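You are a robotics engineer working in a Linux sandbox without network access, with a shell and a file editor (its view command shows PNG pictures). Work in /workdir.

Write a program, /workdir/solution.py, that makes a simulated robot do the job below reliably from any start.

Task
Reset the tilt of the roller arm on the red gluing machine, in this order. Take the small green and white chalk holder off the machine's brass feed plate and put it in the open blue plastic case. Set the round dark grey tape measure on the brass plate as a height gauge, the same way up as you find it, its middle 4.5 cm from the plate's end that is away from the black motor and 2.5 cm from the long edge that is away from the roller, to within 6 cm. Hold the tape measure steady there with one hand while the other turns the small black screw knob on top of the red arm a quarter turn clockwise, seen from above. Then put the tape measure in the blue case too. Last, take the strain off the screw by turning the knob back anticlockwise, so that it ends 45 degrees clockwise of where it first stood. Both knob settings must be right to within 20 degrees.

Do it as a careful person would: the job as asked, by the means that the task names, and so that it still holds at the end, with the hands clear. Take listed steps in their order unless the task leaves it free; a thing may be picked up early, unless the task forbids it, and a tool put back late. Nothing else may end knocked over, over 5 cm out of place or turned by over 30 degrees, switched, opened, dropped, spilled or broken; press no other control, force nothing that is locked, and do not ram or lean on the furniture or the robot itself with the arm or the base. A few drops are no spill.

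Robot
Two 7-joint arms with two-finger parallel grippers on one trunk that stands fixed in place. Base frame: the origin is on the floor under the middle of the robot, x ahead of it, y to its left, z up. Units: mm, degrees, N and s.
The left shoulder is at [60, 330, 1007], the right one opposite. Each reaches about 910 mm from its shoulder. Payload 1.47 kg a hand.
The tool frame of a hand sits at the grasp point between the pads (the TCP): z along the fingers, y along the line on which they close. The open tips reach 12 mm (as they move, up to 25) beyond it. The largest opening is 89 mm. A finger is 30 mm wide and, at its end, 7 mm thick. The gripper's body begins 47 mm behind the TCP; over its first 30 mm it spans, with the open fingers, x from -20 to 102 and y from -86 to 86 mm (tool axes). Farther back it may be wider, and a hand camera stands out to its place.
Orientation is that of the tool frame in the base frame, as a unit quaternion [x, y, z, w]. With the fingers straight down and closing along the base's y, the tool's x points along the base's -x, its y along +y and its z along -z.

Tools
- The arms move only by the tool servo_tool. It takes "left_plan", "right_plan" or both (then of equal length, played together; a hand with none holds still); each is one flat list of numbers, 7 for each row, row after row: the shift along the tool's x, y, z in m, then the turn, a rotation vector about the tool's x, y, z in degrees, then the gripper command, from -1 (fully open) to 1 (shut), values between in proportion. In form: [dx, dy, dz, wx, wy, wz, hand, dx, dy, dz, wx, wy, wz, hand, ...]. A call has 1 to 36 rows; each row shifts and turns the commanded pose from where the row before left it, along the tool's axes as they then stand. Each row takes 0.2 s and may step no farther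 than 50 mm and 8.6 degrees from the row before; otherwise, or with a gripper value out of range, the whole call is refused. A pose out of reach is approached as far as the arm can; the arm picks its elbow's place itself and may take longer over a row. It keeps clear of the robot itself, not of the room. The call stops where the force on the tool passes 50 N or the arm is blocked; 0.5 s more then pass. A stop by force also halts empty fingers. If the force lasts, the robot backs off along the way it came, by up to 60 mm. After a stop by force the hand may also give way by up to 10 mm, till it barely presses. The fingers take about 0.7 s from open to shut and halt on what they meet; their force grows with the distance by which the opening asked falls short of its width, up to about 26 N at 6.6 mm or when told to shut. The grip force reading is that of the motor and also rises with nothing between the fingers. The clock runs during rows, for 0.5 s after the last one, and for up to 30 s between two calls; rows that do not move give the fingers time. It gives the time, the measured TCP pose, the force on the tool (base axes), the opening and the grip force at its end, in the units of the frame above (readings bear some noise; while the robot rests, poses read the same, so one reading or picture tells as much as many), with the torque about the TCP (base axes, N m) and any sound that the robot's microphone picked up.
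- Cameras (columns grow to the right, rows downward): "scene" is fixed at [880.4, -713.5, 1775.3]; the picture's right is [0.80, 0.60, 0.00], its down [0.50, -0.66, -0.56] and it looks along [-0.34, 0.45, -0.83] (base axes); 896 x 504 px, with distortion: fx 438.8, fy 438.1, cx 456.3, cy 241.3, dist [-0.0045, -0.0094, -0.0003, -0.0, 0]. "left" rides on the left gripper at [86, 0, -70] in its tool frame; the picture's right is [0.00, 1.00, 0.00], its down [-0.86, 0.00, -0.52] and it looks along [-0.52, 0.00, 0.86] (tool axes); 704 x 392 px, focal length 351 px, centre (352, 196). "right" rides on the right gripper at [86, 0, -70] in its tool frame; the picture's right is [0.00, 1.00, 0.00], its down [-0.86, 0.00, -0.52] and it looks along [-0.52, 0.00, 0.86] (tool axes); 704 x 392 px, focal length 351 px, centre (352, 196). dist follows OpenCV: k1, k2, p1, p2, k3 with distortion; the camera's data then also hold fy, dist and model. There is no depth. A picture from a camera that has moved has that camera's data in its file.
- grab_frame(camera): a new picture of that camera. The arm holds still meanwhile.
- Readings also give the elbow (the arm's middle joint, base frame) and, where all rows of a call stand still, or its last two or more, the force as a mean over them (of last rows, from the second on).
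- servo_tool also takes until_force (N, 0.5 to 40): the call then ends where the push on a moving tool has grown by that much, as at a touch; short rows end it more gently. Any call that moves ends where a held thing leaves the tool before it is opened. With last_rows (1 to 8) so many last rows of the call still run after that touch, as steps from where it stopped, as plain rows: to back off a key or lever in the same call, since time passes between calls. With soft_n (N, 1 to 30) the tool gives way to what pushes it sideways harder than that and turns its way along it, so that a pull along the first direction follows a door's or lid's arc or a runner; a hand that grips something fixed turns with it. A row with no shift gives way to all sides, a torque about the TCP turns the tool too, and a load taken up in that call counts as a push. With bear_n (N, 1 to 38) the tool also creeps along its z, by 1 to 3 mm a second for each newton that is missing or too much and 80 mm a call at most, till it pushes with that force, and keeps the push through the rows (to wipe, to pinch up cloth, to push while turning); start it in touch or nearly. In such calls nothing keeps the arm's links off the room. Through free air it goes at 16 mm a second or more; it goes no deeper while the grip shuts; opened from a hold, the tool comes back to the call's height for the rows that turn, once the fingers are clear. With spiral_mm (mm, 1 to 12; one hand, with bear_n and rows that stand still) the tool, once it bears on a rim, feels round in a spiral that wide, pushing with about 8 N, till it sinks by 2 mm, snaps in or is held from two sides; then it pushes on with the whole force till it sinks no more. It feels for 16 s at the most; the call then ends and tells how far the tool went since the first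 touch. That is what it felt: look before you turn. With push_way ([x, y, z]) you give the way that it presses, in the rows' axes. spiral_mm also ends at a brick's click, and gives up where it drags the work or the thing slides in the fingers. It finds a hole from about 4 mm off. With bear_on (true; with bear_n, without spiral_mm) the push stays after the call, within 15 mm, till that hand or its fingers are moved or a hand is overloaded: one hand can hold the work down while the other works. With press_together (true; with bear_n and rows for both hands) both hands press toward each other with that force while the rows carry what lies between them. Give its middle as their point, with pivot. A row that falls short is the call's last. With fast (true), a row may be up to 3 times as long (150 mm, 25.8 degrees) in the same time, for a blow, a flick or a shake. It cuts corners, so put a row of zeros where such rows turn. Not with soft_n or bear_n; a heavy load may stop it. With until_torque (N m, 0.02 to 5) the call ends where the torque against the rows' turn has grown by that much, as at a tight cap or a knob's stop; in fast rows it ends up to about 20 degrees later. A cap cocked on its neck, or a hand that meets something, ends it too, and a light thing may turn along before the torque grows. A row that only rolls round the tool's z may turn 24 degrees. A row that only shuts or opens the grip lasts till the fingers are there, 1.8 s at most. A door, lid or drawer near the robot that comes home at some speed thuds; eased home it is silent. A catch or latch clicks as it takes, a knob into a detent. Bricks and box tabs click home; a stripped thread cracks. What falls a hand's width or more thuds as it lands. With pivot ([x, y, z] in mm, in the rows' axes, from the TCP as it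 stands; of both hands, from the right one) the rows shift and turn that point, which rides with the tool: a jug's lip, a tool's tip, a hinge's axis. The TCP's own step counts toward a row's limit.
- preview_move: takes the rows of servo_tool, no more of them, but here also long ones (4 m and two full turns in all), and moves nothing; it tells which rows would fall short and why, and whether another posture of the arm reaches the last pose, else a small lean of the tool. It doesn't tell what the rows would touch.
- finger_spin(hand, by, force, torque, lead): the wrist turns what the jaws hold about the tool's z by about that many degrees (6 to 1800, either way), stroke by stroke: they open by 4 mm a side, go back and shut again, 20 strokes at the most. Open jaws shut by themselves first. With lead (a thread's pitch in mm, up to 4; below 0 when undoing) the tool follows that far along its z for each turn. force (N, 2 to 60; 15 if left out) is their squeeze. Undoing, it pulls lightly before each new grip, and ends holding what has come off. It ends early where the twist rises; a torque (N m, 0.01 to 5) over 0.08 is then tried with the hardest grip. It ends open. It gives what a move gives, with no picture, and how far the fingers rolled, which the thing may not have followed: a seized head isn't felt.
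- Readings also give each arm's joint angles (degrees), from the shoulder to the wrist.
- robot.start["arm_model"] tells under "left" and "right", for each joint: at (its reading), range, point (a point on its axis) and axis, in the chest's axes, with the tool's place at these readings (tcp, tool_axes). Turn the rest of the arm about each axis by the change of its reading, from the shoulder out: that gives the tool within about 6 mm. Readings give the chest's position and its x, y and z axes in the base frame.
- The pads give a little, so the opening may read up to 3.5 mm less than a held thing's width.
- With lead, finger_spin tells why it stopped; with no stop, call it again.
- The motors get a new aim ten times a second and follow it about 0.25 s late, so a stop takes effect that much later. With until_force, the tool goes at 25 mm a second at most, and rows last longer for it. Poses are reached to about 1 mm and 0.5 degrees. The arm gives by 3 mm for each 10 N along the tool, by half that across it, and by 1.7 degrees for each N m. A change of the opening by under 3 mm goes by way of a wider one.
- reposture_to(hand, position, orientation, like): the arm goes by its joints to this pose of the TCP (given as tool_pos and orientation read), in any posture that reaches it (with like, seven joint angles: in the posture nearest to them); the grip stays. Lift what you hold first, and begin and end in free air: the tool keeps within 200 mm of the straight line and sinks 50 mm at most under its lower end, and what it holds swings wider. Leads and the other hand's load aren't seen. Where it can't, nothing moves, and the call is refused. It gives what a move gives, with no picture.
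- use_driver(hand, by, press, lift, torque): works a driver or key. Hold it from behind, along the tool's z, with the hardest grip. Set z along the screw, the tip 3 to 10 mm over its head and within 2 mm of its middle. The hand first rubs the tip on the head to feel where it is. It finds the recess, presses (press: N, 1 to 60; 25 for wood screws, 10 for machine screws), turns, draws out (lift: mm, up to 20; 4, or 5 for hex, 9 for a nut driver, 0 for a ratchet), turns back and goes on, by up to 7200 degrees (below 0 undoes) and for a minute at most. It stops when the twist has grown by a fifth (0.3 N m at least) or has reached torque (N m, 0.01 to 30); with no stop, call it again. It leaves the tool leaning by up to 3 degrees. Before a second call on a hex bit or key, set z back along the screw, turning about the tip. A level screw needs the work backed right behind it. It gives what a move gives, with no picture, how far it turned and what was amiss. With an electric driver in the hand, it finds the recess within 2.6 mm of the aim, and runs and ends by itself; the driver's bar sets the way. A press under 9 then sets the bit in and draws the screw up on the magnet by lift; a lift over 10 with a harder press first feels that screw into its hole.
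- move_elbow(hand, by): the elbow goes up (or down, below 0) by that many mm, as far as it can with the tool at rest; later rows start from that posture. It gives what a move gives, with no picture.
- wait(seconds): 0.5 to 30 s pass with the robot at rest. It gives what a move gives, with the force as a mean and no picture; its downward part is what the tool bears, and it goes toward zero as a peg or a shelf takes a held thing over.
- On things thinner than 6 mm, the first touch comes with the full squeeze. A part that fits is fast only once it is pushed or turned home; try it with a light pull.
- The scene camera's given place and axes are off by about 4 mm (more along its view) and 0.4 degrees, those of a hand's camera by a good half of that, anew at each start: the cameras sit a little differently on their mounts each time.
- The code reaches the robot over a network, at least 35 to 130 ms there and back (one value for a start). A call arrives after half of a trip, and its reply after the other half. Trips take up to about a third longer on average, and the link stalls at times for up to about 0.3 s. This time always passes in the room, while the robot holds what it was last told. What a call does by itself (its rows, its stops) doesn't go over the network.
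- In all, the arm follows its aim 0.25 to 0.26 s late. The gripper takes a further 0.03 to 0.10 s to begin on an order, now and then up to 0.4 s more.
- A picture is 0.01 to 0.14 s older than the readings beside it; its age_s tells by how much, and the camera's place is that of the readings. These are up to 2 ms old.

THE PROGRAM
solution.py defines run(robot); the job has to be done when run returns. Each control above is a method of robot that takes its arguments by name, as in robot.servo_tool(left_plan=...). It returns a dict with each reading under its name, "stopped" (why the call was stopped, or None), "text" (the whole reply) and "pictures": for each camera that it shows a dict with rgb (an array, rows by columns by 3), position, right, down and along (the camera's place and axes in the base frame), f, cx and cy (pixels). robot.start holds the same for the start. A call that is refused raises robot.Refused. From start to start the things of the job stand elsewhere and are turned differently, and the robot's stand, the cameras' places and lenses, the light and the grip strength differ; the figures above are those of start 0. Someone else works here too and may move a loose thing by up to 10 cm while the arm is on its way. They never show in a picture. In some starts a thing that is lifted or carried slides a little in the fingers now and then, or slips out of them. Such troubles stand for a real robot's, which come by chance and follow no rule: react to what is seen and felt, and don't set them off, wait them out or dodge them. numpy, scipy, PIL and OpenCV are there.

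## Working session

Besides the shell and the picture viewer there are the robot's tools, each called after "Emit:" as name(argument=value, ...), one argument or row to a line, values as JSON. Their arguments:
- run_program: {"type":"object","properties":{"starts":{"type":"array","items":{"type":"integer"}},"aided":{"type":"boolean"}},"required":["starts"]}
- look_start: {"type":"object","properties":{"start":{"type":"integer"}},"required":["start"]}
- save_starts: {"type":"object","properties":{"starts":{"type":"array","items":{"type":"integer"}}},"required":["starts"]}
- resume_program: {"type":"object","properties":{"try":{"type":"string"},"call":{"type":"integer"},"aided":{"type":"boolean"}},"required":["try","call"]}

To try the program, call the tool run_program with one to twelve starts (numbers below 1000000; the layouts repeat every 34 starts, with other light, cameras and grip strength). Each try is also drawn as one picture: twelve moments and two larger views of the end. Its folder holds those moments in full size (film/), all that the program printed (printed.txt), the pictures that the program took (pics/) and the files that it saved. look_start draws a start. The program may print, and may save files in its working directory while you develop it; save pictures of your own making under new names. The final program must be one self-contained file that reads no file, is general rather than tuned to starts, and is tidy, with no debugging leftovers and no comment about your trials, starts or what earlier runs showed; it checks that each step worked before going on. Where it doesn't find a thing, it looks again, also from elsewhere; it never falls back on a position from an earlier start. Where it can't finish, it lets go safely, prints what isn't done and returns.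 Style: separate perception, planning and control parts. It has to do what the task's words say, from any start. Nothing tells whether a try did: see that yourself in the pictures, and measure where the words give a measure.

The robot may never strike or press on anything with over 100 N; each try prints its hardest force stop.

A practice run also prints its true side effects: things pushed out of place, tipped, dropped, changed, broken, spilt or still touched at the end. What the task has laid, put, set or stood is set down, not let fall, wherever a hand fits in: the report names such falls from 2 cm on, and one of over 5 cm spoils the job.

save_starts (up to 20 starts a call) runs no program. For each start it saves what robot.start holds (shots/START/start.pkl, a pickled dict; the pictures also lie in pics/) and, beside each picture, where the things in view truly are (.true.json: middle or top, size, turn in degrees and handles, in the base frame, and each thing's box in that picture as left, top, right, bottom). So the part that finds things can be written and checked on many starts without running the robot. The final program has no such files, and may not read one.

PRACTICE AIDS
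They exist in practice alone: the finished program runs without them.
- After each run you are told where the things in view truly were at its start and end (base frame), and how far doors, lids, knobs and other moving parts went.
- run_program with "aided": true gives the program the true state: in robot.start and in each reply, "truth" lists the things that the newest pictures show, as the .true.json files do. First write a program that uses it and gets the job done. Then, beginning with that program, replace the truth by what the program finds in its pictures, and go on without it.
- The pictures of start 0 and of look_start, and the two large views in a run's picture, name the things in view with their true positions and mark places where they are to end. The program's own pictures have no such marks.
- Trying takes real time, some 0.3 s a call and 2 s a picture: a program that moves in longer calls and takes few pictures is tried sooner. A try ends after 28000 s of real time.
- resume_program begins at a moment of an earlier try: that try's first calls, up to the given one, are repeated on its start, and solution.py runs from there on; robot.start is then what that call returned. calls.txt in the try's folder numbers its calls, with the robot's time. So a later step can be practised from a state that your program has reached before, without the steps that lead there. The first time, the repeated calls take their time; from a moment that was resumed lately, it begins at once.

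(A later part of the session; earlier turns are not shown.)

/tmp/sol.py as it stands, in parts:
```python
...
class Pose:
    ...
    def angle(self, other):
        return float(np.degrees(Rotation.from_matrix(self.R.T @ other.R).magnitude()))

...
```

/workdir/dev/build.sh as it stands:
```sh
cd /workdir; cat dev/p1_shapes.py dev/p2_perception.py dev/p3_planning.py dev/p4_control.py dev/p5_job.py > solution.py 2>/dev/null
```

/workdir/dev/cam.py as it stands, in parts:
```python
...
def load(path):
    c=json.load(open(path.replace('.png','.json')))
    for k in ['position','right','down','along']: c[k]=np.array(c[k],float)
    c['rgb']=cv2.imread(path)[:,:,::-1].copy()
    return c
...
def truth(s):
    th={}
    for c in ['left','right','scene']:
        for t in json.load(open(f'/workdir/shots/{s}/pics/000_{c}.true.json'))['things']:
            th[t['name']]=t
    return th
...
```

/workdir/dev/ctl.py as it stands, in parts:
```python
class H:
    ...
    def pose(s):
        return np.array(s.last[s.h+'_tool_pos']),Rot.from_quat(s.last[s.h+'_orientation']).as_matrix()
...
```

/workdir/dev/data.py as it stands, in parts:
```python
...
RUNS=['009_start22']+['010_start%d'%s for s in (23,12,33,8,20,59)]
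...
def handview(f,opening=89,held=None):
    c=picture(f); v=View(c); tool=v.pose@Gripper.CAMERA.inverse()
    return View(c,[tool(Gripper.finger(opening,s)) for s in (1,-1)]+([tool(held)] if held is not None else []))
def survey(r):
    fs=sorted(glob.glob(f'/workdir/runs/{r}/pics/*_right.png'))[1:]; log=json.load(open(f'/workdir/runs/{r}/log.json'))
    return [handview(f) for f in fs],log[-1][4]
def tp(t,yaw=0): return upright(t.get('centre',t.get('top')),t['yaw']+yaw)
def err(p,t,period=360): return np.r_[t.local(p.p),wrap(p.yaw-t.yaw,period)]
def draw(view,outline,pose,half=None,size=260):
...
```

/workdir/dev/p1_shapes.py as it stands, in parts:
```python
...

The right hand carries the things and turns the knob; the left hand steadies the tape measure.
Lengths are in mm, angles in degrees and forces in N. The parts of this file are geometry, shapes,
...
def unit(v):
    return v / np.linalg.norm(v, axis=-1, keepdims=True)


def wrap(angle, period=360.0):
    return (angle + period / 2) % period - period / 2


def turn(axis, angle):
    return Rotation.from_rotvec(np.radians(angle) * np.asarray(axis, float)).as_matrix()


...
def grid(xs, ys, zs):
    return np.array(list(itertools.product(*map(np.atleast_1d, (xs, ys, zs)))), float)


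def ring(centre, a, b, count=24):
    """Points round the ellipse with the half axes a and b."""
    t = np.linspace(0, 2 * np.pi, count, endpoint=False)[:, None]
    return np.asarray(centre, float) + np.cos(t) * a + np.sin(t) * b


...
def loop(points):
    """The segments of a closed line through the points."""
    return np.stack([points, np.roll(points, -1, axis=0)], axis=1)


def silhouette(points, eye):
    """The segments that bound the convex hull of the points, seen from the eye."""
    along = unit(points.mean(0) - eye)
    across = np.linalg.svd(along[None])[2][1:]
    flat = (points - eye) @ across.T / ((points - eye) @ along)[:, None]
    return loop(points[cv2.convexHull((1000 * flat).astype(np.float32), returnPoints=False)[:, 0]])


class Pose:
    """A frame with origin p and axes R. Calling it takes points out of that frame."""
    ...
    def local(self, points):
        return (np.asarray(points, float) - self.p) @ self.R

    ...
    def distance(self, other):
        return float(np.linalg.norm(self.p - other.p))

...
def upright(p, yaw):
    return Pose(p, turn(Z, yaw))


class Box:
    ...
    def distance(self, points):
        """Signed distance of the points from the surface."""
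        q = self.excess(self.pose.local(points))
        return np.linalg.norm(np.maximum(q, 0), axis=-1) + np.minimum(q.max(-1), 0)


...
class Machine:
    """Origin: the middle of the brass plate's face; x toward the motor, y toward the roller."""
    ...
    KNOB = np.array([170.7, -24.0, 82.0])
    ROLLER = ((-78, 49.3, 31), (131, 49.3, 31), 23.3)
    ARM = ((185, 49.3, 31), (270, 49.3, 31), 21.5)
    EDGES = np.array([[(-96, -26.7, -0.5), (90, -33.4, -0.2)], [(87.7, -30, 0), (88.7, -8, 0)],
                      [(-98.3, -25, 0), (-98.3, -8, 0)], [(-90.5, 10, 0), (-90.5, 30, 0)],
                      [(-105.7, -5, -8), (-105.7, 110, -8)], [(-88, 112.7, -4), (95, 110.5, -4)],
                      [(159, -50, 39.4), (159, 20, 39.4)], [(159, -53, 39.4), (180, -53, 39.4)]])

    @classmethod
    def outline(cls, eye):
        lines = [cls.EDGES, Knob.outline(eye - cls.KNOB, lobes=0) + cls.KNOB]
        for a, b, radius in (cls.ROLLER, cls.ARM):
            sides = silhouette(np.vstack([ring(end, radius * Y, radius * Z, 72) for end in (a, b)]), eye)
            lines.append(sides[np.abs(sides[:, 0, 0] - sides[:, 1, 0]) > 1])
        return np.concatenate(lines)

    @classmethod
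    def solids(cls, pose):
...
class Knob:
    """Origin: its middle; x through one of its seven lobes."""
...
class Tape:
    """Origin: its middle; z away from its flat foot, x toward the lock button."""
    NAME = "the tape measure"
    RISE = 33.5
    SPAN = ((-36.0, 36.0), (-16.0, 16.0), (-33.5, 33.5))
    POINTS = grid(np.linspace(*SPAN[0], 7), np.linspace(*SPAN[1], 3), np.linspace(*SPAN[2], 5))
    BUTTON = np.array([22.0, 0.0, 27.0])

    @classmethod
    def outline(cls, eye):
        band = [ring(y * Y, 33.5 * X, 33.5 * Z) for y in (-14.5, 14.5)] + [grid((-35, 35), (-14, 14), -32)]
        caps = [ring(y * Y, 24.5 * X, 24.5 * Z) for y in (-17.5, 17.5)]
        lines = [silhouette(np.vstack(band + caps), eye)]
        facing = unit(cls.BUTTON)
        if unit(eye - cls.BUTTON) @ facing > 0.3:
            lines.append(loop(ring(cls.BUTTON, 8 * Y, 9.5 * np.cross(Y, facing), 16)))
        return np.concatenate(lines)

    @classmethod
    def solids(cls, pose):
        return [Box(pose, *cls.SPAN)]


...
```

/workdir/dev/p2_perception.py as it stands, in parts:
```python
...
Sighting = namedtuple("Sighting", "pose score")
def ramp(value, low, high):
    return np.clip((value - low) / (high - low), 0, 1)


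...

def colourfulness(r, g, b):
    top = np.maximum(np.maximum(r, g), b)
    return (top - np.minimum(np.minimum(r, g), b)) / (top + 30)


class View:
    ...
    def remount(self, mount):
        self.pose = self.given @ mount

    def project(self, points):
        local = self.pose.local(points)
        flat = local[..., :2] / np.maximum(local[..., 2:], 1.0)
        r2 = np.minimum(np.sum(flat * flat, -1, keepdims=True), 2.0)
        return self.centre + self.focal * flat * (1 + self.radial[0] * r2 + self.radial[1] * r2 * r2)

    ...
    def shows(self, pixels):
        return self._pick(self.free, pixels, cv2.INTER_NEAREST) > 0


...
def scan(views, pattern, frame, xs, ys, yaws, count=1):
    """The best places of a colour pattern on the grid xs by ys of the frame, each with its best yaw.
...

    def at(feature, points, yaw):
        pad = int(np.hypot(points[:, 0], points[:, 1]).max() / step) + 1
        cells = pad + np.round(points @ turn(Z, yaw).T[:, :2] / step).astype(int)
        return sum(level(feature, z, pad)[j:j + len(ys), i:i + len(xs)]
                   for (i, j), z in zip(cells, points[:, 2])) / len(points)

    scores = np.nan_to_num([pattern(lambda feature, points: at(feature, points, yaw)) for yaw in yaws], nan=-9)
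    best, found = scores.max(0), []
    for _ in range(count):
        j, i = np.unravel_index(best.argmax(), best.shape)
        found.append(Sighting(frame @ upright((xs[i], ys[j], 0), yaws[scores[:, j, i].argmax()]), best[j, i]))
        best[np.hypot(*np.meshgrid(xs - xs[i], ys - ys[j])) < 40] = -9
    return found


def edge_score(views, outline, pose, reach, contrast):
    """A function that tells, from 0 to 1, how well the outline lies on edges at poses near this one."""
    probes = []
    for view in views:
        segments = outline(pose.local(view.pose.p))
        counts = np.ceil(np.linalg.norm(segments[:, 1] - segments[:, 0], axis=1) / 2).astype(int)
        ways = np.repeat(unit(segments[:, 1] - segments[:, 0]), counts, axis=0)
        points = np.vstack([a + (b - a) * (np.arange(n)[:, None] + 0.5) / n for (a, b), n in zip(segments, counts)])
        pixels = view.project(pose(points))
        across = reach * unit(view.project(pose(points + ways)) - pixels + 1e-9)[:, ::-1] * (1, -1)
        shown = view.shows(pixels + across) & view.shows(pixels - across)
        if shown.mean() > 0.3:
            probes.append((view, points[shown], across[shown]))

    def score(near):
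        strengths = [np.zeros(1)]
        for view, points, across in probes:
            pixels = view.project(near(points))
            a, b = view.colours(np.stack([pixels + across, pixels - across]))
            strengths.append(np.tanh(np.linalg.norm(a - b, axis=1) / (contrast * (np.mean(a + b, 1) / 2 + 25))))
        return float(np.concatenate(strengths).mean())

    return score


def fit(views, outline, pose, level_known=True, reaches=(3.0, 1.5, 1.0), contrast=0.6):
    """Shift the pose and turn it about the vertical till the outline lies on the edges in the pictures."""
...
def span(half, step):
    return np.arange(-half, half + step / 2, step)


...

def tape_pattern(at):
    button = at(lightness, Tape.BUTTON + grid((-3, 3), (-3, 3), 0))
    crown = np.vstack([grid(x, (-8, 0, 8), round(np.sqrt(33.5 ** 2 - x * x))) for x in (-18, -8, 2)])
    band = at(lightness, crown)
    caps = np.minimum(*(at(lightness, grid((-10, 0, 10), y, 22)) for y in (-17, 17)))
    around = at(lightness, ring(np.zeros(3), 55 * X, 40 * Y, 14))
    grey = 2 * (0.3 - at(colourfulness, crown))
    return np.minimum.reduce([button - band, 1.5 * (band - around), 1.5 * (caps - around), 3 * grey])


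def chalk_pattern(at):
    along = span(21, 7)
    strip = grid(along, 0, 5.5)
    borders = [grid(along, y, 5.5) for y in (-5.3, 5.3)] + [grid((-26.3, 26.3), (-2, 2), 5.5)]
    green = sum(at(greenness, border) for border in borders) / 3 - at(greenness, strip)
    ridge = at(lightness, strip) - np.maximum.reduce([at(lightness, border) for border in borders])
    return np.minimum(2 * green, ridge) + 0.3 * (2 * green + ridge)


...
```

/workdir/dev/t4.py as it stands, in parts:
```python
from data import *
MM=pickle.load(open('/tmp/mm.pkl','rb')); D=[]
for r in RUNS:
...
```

View /workdir/dev/m0.png

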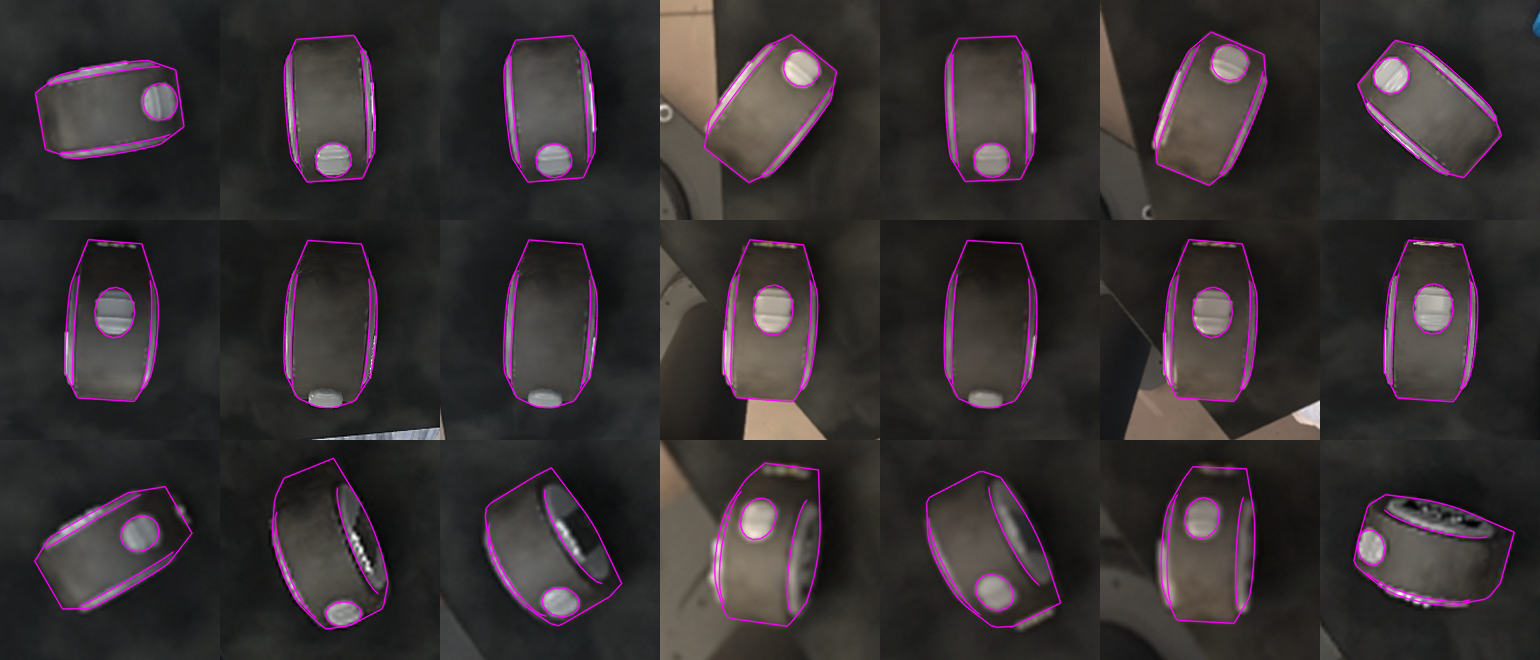

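```bash
cd /workdir; python - <<'EOF'
s=open('dev/p1_shapes.py').read()
i=s.index('    BUTTON = np.array([22.0'); j=s.index('    @classmethod\n    def solids',i)
s=s[:i]+'''    BUTTON = np.array([23.0, 0.0, 29.0])

    @classmethod
    def outline(cls, eye):
        band = [ring(y * Y, 35 * X, 34.7 * Z) for y in (-13.7, 13.7)] + [grid((-35.2, 35.2), (-14, 14), -32)]
        caps = [ring((0, y, 1.7), 23 * X, 23 * Z) for y in (-20, 20)]
        button = ring(cls.BUTTON, 8.1 * Y, 10.5 * np.cross(Y, unit(cls.BUTTON)), 16)
        seams = np.concatenate([loop(ring((0, y, 1.7), 27.7 * X, 27.7 * Z)) for y in (-16.3, 16.3)])
        marks = np.concatenate([seams, loop(button)])
        facing = np.sum(unit(marks.mean(1) * (1, 0, 1)) * unit(eye - marks.mean(1)), 1) > 0.3
        return np.concatenate([silhouette(np.vstack(band + caps + [button]), eye), marks[facing]])

'''+s[j:]
open('dev/p1_shapes.py','w').write(s)
s=open('dev/p2_perception.py').read()
s=s.replace('''def colourfulness(r, g, b):
    top = np.maximum(np.maximum(r, g), b)
    return (top - np.minimum(np.minimum(r, g), b)) / (top + 30)
''','''def darkness(r, g, b):
    return 1 - ramp(np.maximum(np.maximum(r, g), b), 75, 110)


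def greyness(r, g, b):
    top = np.maximum(np.maximum(r, g), b)
    return 1 - ramp((top - np.minimum(np.minimum(r, g), b)) / (top + 30), 0.15, 0.3)
''')
i=s.index('def tape_pattern'); j=s.index('def chalk_pattern')
s=s[:i]+'''def tape_pattern(at):
    """A grey band with a light button and light caps, on the black table."""
    button = at(lightness, Tape.BUTTON + grid((-3, 3), (-3, 3), 0))
    crown = np.vstack([grid(x, (-8, 0, 8), z) for x, z in ((-18, 30), (-8, 34), (2, 34))])
    band = at(lightness, crown)
    caps = np.minimum(*(at(lightness, grid((-10, 0, 10), y, 24)) for y in (-18, 18)))
    around = ring(np.zeros(3), 55 * X, 40 * Y, 14)
    shaped = np.minimum(button - band, 1.5 * (np.minimum(band, caps) - at(lightness, around)))
    return np.minimum(shaped, 0.6) * at(greyness, crown) * at(darkness, around) ** 2


'''+s[j:]
open('dev/p2_perception.py','w').write(s)
EOF
cat > dev/t5.py <<'EOF'
from data import *
from cam import truth
MM=pickle.load(open('/tmp/mm.pkl','rb'))
def test(W,tt,tag):
    c=scan(W,tape_pattern,Pose((600,-100,753.5)),span(400,3),span(500,3),np.arange(0,360,12),4)
    f=[fit(W,Tape.outline,k.pose) for k in c]
    print(tag,*[f'{k.score:.2f}/{g.score:.2f}'+('*' if g.pose.distance(tt)<12 else ' ') for k,g in zip(c,f)],err(f[0].pose,tt))
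for r in RUNS:
    V,T=survey(r); [v.remount(MM[r][0]) for v in V]; test([V[0],V[5],V[6]],tp(T['tape measure']),r)
for s in range(34):
    tt=tp(truth(s)['tape measure']); W=[handview(f'/workdir/shots/{s}/pics/000_left.png')]
    if W[0].shows(W[0].project(tt(grid((-55,55),(-40,40),(-30,30))))).all(): test(W,tt,s)
EOF
cat > dev/t6.py <<'EOF'
from data import *
MM=pickle.load(open('/tmp/mm.pkl','rb')); D=[]
for r in RUNS:
    V,T=survey(r); [v.remount(MM[r][0]) for v in V]; D.append((V[12],MM[r][1],0))
m0=upright((779,-416,881),-45); E0=Pose((.67,.15,-1.35),turn(np.array([-.17,-.21,-.03]),1))
for n,a in (('034',0),('072',-89)):
    v=handview(f'/workdir/runs/006_start0/pics/{n}_right.png',42 if a==0 else 89); v.remount(E0); D.append((v,m0,a))
ims=[]
for v,m,a in D:
    k=m@Pose(Machine.KNOB); k=fit([v],lambda e:Knob.outline(e,0),k,reaches=(5,3)).pose
    c=[k@upright((0,0,0),y) for y in np.arange(0,51,2.5)]; sc=[edge_score([v],Knob.outline,p,1.5,.6)(p) for p in c]
    f=fit([v],Knob.outline,c[np.argmax(sc)],reaches=(2,1.2))
    print(m.local(f.pose.p),round(wrap(f.pose.yaw+135-a,360/7),1),round(f.score,2),np.round(np.array(sc)*100).astype(int)); ims.append(np.vstack([draw(v,Knob.outline,f.pose,34,200),draw(v,lambda e:np.zeros((0,2,3)),f.pose,34,200)]))
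cv2.imwrite('/workdir/dev/m0.png',np.hstack(ims))
EOF
cd dev; python t5.py; python t6.py
```

```text
009_start22 0.52/0.43* 0.30/0.34  0.27/0.30  0.26/0.34  [ -5.3   0.1   0.5 104.8]
010_start23 0.58/0.77* 0.30/0.33  0.27/0.36  0.26/0.42  [ 0.4 -0.7  0.5 -0.4]
010_start12 0.55/0.71* 0.24/0.35  0.23/0.34  0.21/0.35  [-0.1  1.1  0.5 -0.6]
010_start33 0.42/0.72* 0.17/0.39  0.17/0.34  0.16/0.28  [ 0.7  1.1  0.5 -0.9]
010_start8 0.60/0.70* 0.26/0.33  0.24/0.33  0.24/0.37  [-1.9 -1.4  0.5  0.6]
010_start20 0.51/0.52* 0.23/0.31  0.23/0.34  0.19/0.24  [-6.4  7.6  0.5 70.9]
010_start59 0.60/0.73* 0.27/0.34  0.24/0.28  0.23/0.29  [-1.   0.5  0.5  0.5]
0 0.60/0.69* 0.30/0.39  0.26/0.31  0.26/0.32  [-4.7 -0.1  0.5 -2.9]
1 0.60/0.68* 0.38/0.27  0.37/0.41  0.31/0.36  [ 2.1  6.8  0.5 -8.4]
2 0.52/0.52* 0.29/0.39  0.28/0.30  0.28/0.29  [ -1.1   3.7   0.5 118.9]
3 0.58/0.80* 0.29/0.37  0.26/0.50  0.24/0.29  [-4.3  2.7  0.5 -2.3]
4 0.45/0.42  0.33/0.39  0.32/0.37  0.32/0.26  [ 13.9 -10.7   0.5 -87. ]
5 0.60/0.69* 0.21/0.38  0.19/0.28  0.19/0.29  [ 1.6  2.8  0.5 -7.2]
6 0.59/0.73* 0.38/0.30  0.35/0.39  0.30/0.28  [ 3.3 -1.3  0.5  3. ]
7 0.44/0.67* 0.27/0.28  0.25/0.37  0.24/0.27  [ 2.6 -3.5  0.5  0.2]
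8 0.60/0.76* 0.30/0.32  0.30/0.27  0.26/0.28  [ 0.2 -0.8  0.5 -1.4]
9 0.60/0.65* 0.35/0.27  0.31/0.40  0.30/0.41  [-2.5  1.1  0.5 -1.3]
10 0.60/0.77* 0.31/0.36  0.31/0.28  0.31/0.54  [ 1.3 -3.8  0.5  0.9]
11 0.60/0.79* 0.23/0.26  0.23/0.29  0.20/0.41  [-0.2  0.9  0.5 -0.8]
13 0.59/0.49* 0.37/0.31  0.29/0.38  0.27/0.38  [ 9.1  5.   0.5 95.4]
14 0.60/0.75* 0.23/0.30  0.21/0.37  0.21/0.52  [ 0.1 -2.8  0.5 -1.6]
15 0.52/0.82* 0.29/0.37  0.27/0.36  0.22/0.37  [-0.  -0.1  0.5 -0.6]
16 0.58/0.80* 0.29/0.35  0.20/0.27  0.18/0.35  [-4.1  1.9  0.5  0.8]
17 0.60/0.74* 0.23/0.36  0.20/0.31  0.19/0.27  [ 2.   1.7  0.5 -0.5]
19 0.47/0.50  0.29/0.31  0.28/0.33  0.28/0.27  [ 12.3   8.5   0.5 -86.5]
20 0.59/0.53* 0.34/0.35  0.26/0.29  0.21/0.40  [ -1.3  -4.6   0.5 152.5]
21 0.60/0.76* 0.28/0.35  0.24/0.36  0.22/0.35  [-5.1  6.2  0.5  0. ]
23 0.60/0.74* 0.25/0.40  0.24/0.30  0.24/0.41  [-0.6  1.   0.5 -1.5]
24 0.49/0.79* 0.28/0.39  0.26/0.40  0.22/0.36  [ 3.4  4.5  0.5 -0.4]
25 0.60/0.79* 0.26/0.39  0.23/0.37  0.22/0.31  [ 2.1 -4.4  0.5  2.4]
26 0.60/0.76* 0.34/0.36  0.30/0.37  0.23/0.36  [ 2.5  2.9  0.5 -1.4]
27 0.60/0.74* 0.26/0.35  0.20/0.26  0.19/0.50  [-0.7  0.8  0.5 -0.1]
28 0.60/0.48* 0.34/0.34  0.32/0.40  0.31/0.25  [ -1.6  -5.3   0.5 -69.5]
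29 0.58/0.69* 0.29/0.30  0.27/0.28  0.25/0.34  [-4.1 -1.9  0.5 -1. ]
30 0.58/0.51* 0.29/0.44  0.29/0.25  0.26/0.45  [  7.3   2.7   0.5 103.9]
31 0.60/0.72* 0.22/0.37  0.20/0.36  0.19/0.35  [-0.8  1.1  0.5 -0.5]
32 0.54/0.74* 0.31/0.39  0.28/0.34  0.25/0.33  [-0.1  2.9  0.5 -0.1]
33 0.53/0.35* 0.32/0.28  0.26/0.33  0.24/0.38  [-5.6 -9.   0.5 72.5]
[170.7 -22.1  82. ] 0.9 0.75 [66 66 62 56 53 48 44 39 36 35 34 36 35 33 35 39 43 46 51 57 63]
[171.  -23.6  82. ] 0.2 0.82 [55 56 59 56 58 57 55 54 55 50 47 41 44 44 42 40 43 45 48 50 53]
[169.3 -23.7  82. ] 2.4 0.75 [47 56 63 66 65 62 56 50 42 43 41 40 39 39 36 38 40 44 46 47 46]
[170.8 -23.1  82. ] 2.1 0.73 [46 49 54 59 63 64 60 52 45 39 37 36 35 34 36 36 35 38 41 42 45]
[171.  -22.3  82. ] -0.3 0.78 [64 67 67 61 56 48 43 39 37 36 35 36 36 37 37 41 42 44 47 52 60]
[171.7 -22.1  82. ] 0.7 0.71 [39 41 45 52 57 59 59 58 59 54 51 47 44 40 37 34 34 32 31 33 35]
[170.4 -23.4  82. ] 0.5 0.8 [56 57 55 53 53 48 45 43 42 42 37 39 37 40 42 45 48 51 54 57 56]
[170.1 -24.3  82. ] 0.5 0.78 [56 58 54 53 52 50 47 43 38 36 38 36 36 39 43 42 43 46 52 54 54]
[170.9 -23.8  82. ] -0.3 0.78 [35 34 34 36 32 36 39 42 46 50 53 60 58 57 57 55 47 42 41 39 37]
```

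View /workdir/dev/m0.png

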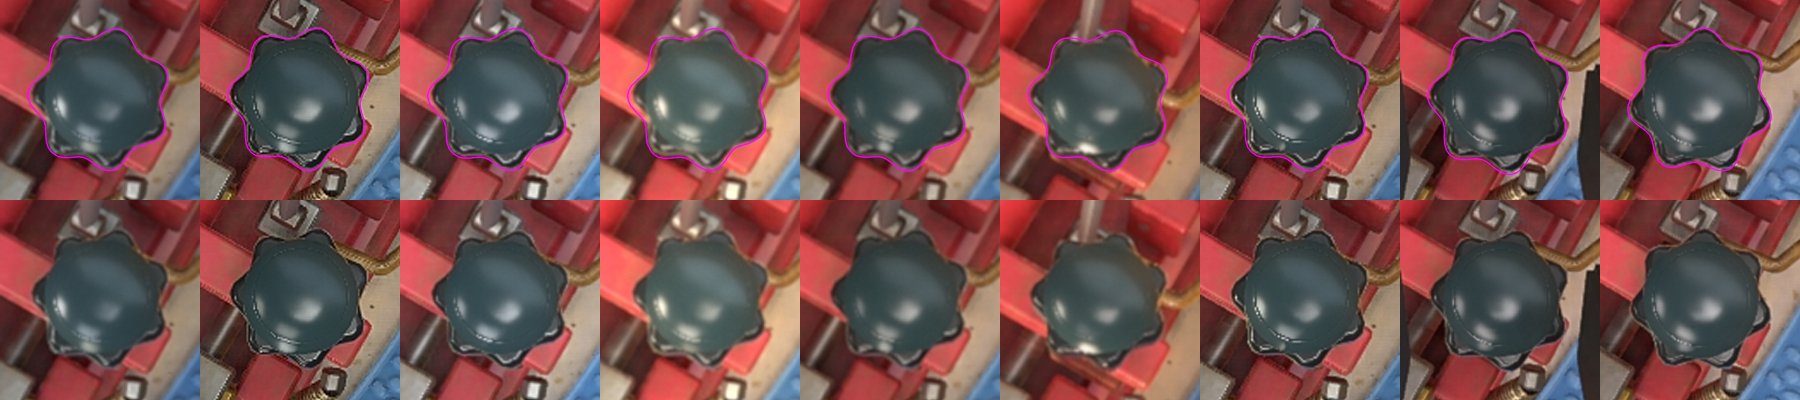

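```bash
cd /workdir; python - <<'EOF'
s=open('dev/p2_perception.py').read()
i=s.index('    best, found = scores.max(0), []'); j=s.index('def edge_score')
s=s[:i]+'''    found = []
    for _ in range(count):
        k, j, i = np.unravel_index(scores.argmax(), scores.shape)
        found.append(Sighting(frame @ upright((xs[i], ys[j], 0), yaws[k]), float(scores[k, j, i])))
        scores[np.ix_(np.abs(wrap(yaws - yaws[k])) < 25, np.abs(ys - ys[j]) < 25, np.abs(xs - xs[i]) < 25)] = -9
    return found


'''+s[j:]
i=s.index('    around = ring(np.zeros(3), 55'); j=s.index('def chalk_pattern')
s=s[:i]+'''    around = ring(np.zeros(3), 55 * X, 40 * Y, 14)
    flanks = np.maximum(*(at(lightness, grid((-20, 0, 20), y, 24)) for y in (-32, 32)))
    steps = np.minimum([button - band, 1.5 * (band - at(lightness, around)), caps - flanks], 0.8)
    return (steps.min(0) + steps.mean(0)) / 2 * at(greyness, crown) * at(darkness, around) ** 2


'''+s[j:]
open('dev/p2_perception.py','w').write(s)
s=open('dev/t5.py').read().replace("12),4)","12),5)").replace("err(f[0].pose,tt))","err(max(zip(c,f),key=lambda k:k[1].score+.3*k[0].score)[1].pose,tt))").replace("g.pose.distance(tt)<12","g.pose.distance(tt)<12 and g.pose.angle(tt)<12")
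open('dev/t5.py','w').write(s)
EOF
cd dev; python t5.py
```

```text
009_start22 0.55/0.42  0.49/0.71* 0.48/0.50  0.41/0.41  0.40/0.63  [-1.5 -0.3  0.5 -0.3]
010_start23 0.65/0.77* 0.47/0.43  0.47/0.42  0.42/0.77* 0.42/0.44  [ 0.4 -0.7  0.5 -0.4]
010_start12 0.63/0.71* 0.49/0.43  0.49/0.41  0.48/0.47  0.44/0.62  [-0.1  1.1  0.5 -0.6]
010_start33 0.33/0.72* 0.31/0.46  0.25/0.53  0.22/0.50  0.21/0.64  [ 0.6  1.1  0.5 -0.8]
010_start8 0.68/0.70* 0.46/0.40  0.43/0.41  0.42/0.70* 0.34/0.56  [-1.9 -1.4  0.5  0.7]
010_start20 0.48/0.52  0.43/0.68  0.42/0.76* 0.31/0.68  0.28/0.46  [0.3 0.3 0.5 0.5]
010_start59 0.74/0.73* 0.48/0.47  0.46/0.46  0.42/0.45  0.42/0.73* [-1.   0.5  0.5  0.5]
0 0.64/0.69* 0.45/0.42  0.45/0.51  0.42/0.48  0.42/0.50  [-4.9  1.   0.5 -6.5]
1 0.64/0.56* 0.50/0.38  0.48/0.47  0.45/0.49  0.39/0.43  [-4.7  3.9  0.5  2.8]
2 0.49/0.52  0.33/0.73  0.32/0.55  0.31/0.81* 0.27/0.52  [-3.3 -4.6  0.5  0.8]
3 0.65/0.80* 0.37/0.51  0.37/0.50  0.35/0.59  0.33/0.57  [-4.3  2.7  0.5 -2.3]
4 0.51/0.75* 0.45/0.68  0.43/0.68  0.43/0.49  0.42/0.47  [2.1 0.4 0.5 0. ]
5 0.57/0.68* 0.49/0.54  0.45/0.51  0.43/0.50  0.39/0.43  [-0.2  1.1  0.5 -1. ]
6 0.53/0.73* 0.44/0.52  0.38/0.52  0.37/0.42  0.36/0.49  [ 3.3 -1.3  0.5  2.9]
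7 0.53/0.67* 0.43/0.53  0.36/0.51  0.34/0.45  0.34/0.58  [ 2.6 -3.5  0.5  0.2]
8 0.69/0.76* 0.44/0.56  0.44/0.76* 0.43/0.52  0.36/0.58  [ 0.1 -0.7  0.5 -1.3]
9 0.67/0.65* 0.47/0.53  0.44/0.40  0.43/0.51  0.38/0.53  [-2.5  1.1  0.5 -1.3]
10 0.77/0.77* 0.59/0.77* 0.53/0.47  0.51/0.56  0.36/0.69  [ 1.4 -3.8  0.5  0.7]
11 0.65/0.79* 0.56/0.49  0.50/0.51  0.45/0.79* 0.39/0.48  [-0.2  0.9  0.5 -0.8]
13 0.54/0.50  0.50/0.73* 0.45/0.41  0.43/0.54  0.42/0.73* [-1.5 -0.7  0.5  0.9]
14 0.71/0.75* 0.50/0.44  0.44/0.34  0.43/0.42  0.41/0.44  [ 0.2 -2.7  0.5 -1.5]
15 0.61/0.82* 0.53/0.39  0.48/0.35  0.46/0.34  0.42/0.37  [-0.  -0.1  0.5 -0.6]
16 0.65/0.80* 0.48/0.40  0.45/0.42  0.40/0.80* 0.40/0.46  [-4.1  1.9  0.5  0.8]
17 0.71/0.74* 0.50/0.42  0.44/0.41  0.41/0.39  0.39/0.74* [ 2.1  1.6  0.5 -0.2]
19 0.52/0.75* 0.40/0.45  0.40/0.65  0.40/0.52  0.37/0.50  [ 3.  -1.8  0.5 -0.4]
20 0.63/0.48  0.61/0.92* 0.48/0.52  0.39/0.81  0.38/0.42  [-0.3 -5.5  0.5  1.3]
21 0.70/0.76* 0.49/0.54  0.46/0.53  0.43/0.55  0.40/0.57  [-5.1  6.2  0.5 -0. ]
23 0.69/0.74* 0.52/0.44  0.46/0.45  0.46/0.48  0.38/0.52  [-0.6  1.   0.5 -1.5]
24 0.59/0.79* 0.43/0.48  0.41/0.45  0.39/0.44  0.38/0.44  [ 3.6  4.6  0.5 -0.1]
25 0.65/0.79* 0.46/0.39  0.44/0.53  0.41/0.39  0.40/0.48  [ 2.1 -4.4  0.5  2.4]
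26 0.69/0.76* 0.54/0.49  0.51/0.52  0.48/0.45  0.33/0.50  [ 2.5  2.9  0.5 -1.3]
27 0.73/0.74* 0.44/0.41  0.40/0.74* 0.36/0.47  0.36/0.39  [-0.8  0.8  0.5 -0.3]
28 0.62/0.80* 0.54/0.50  0.50/0.48  0.45/0.48  0.38/0.69  [-0.7  1.4  0.5 -0.4]
29 0.63/0.69* 0.54/0.50  0.43/0.47  0.39/0.51  0.39/0.59  [-4.1 -1.9  0.5 -0.9]
30 0.59/0.83* 0.57/0.52  0.45/0.83* 0.43/0.54  0.40/0.73  [-0.4 -0.2  0.5  2.7]
31 0.71/0.72* 0.46/0.50  0.44/0.40  0.42/0.46  0.40/0.46  [-0.8  1.1  0.5 -0.7]
32 0.56/0.74* 0.41/0.48  0.37/0.52  0.34/0.74* 0.32/0.60  [-0.1  2.9  0.5 -0.2]
33 0.51/0.41  0.50/0.82* 0.41/0.45  0.38/0.72  0.36/0.72  [-4.2  0.7  0.5  0.3]
```

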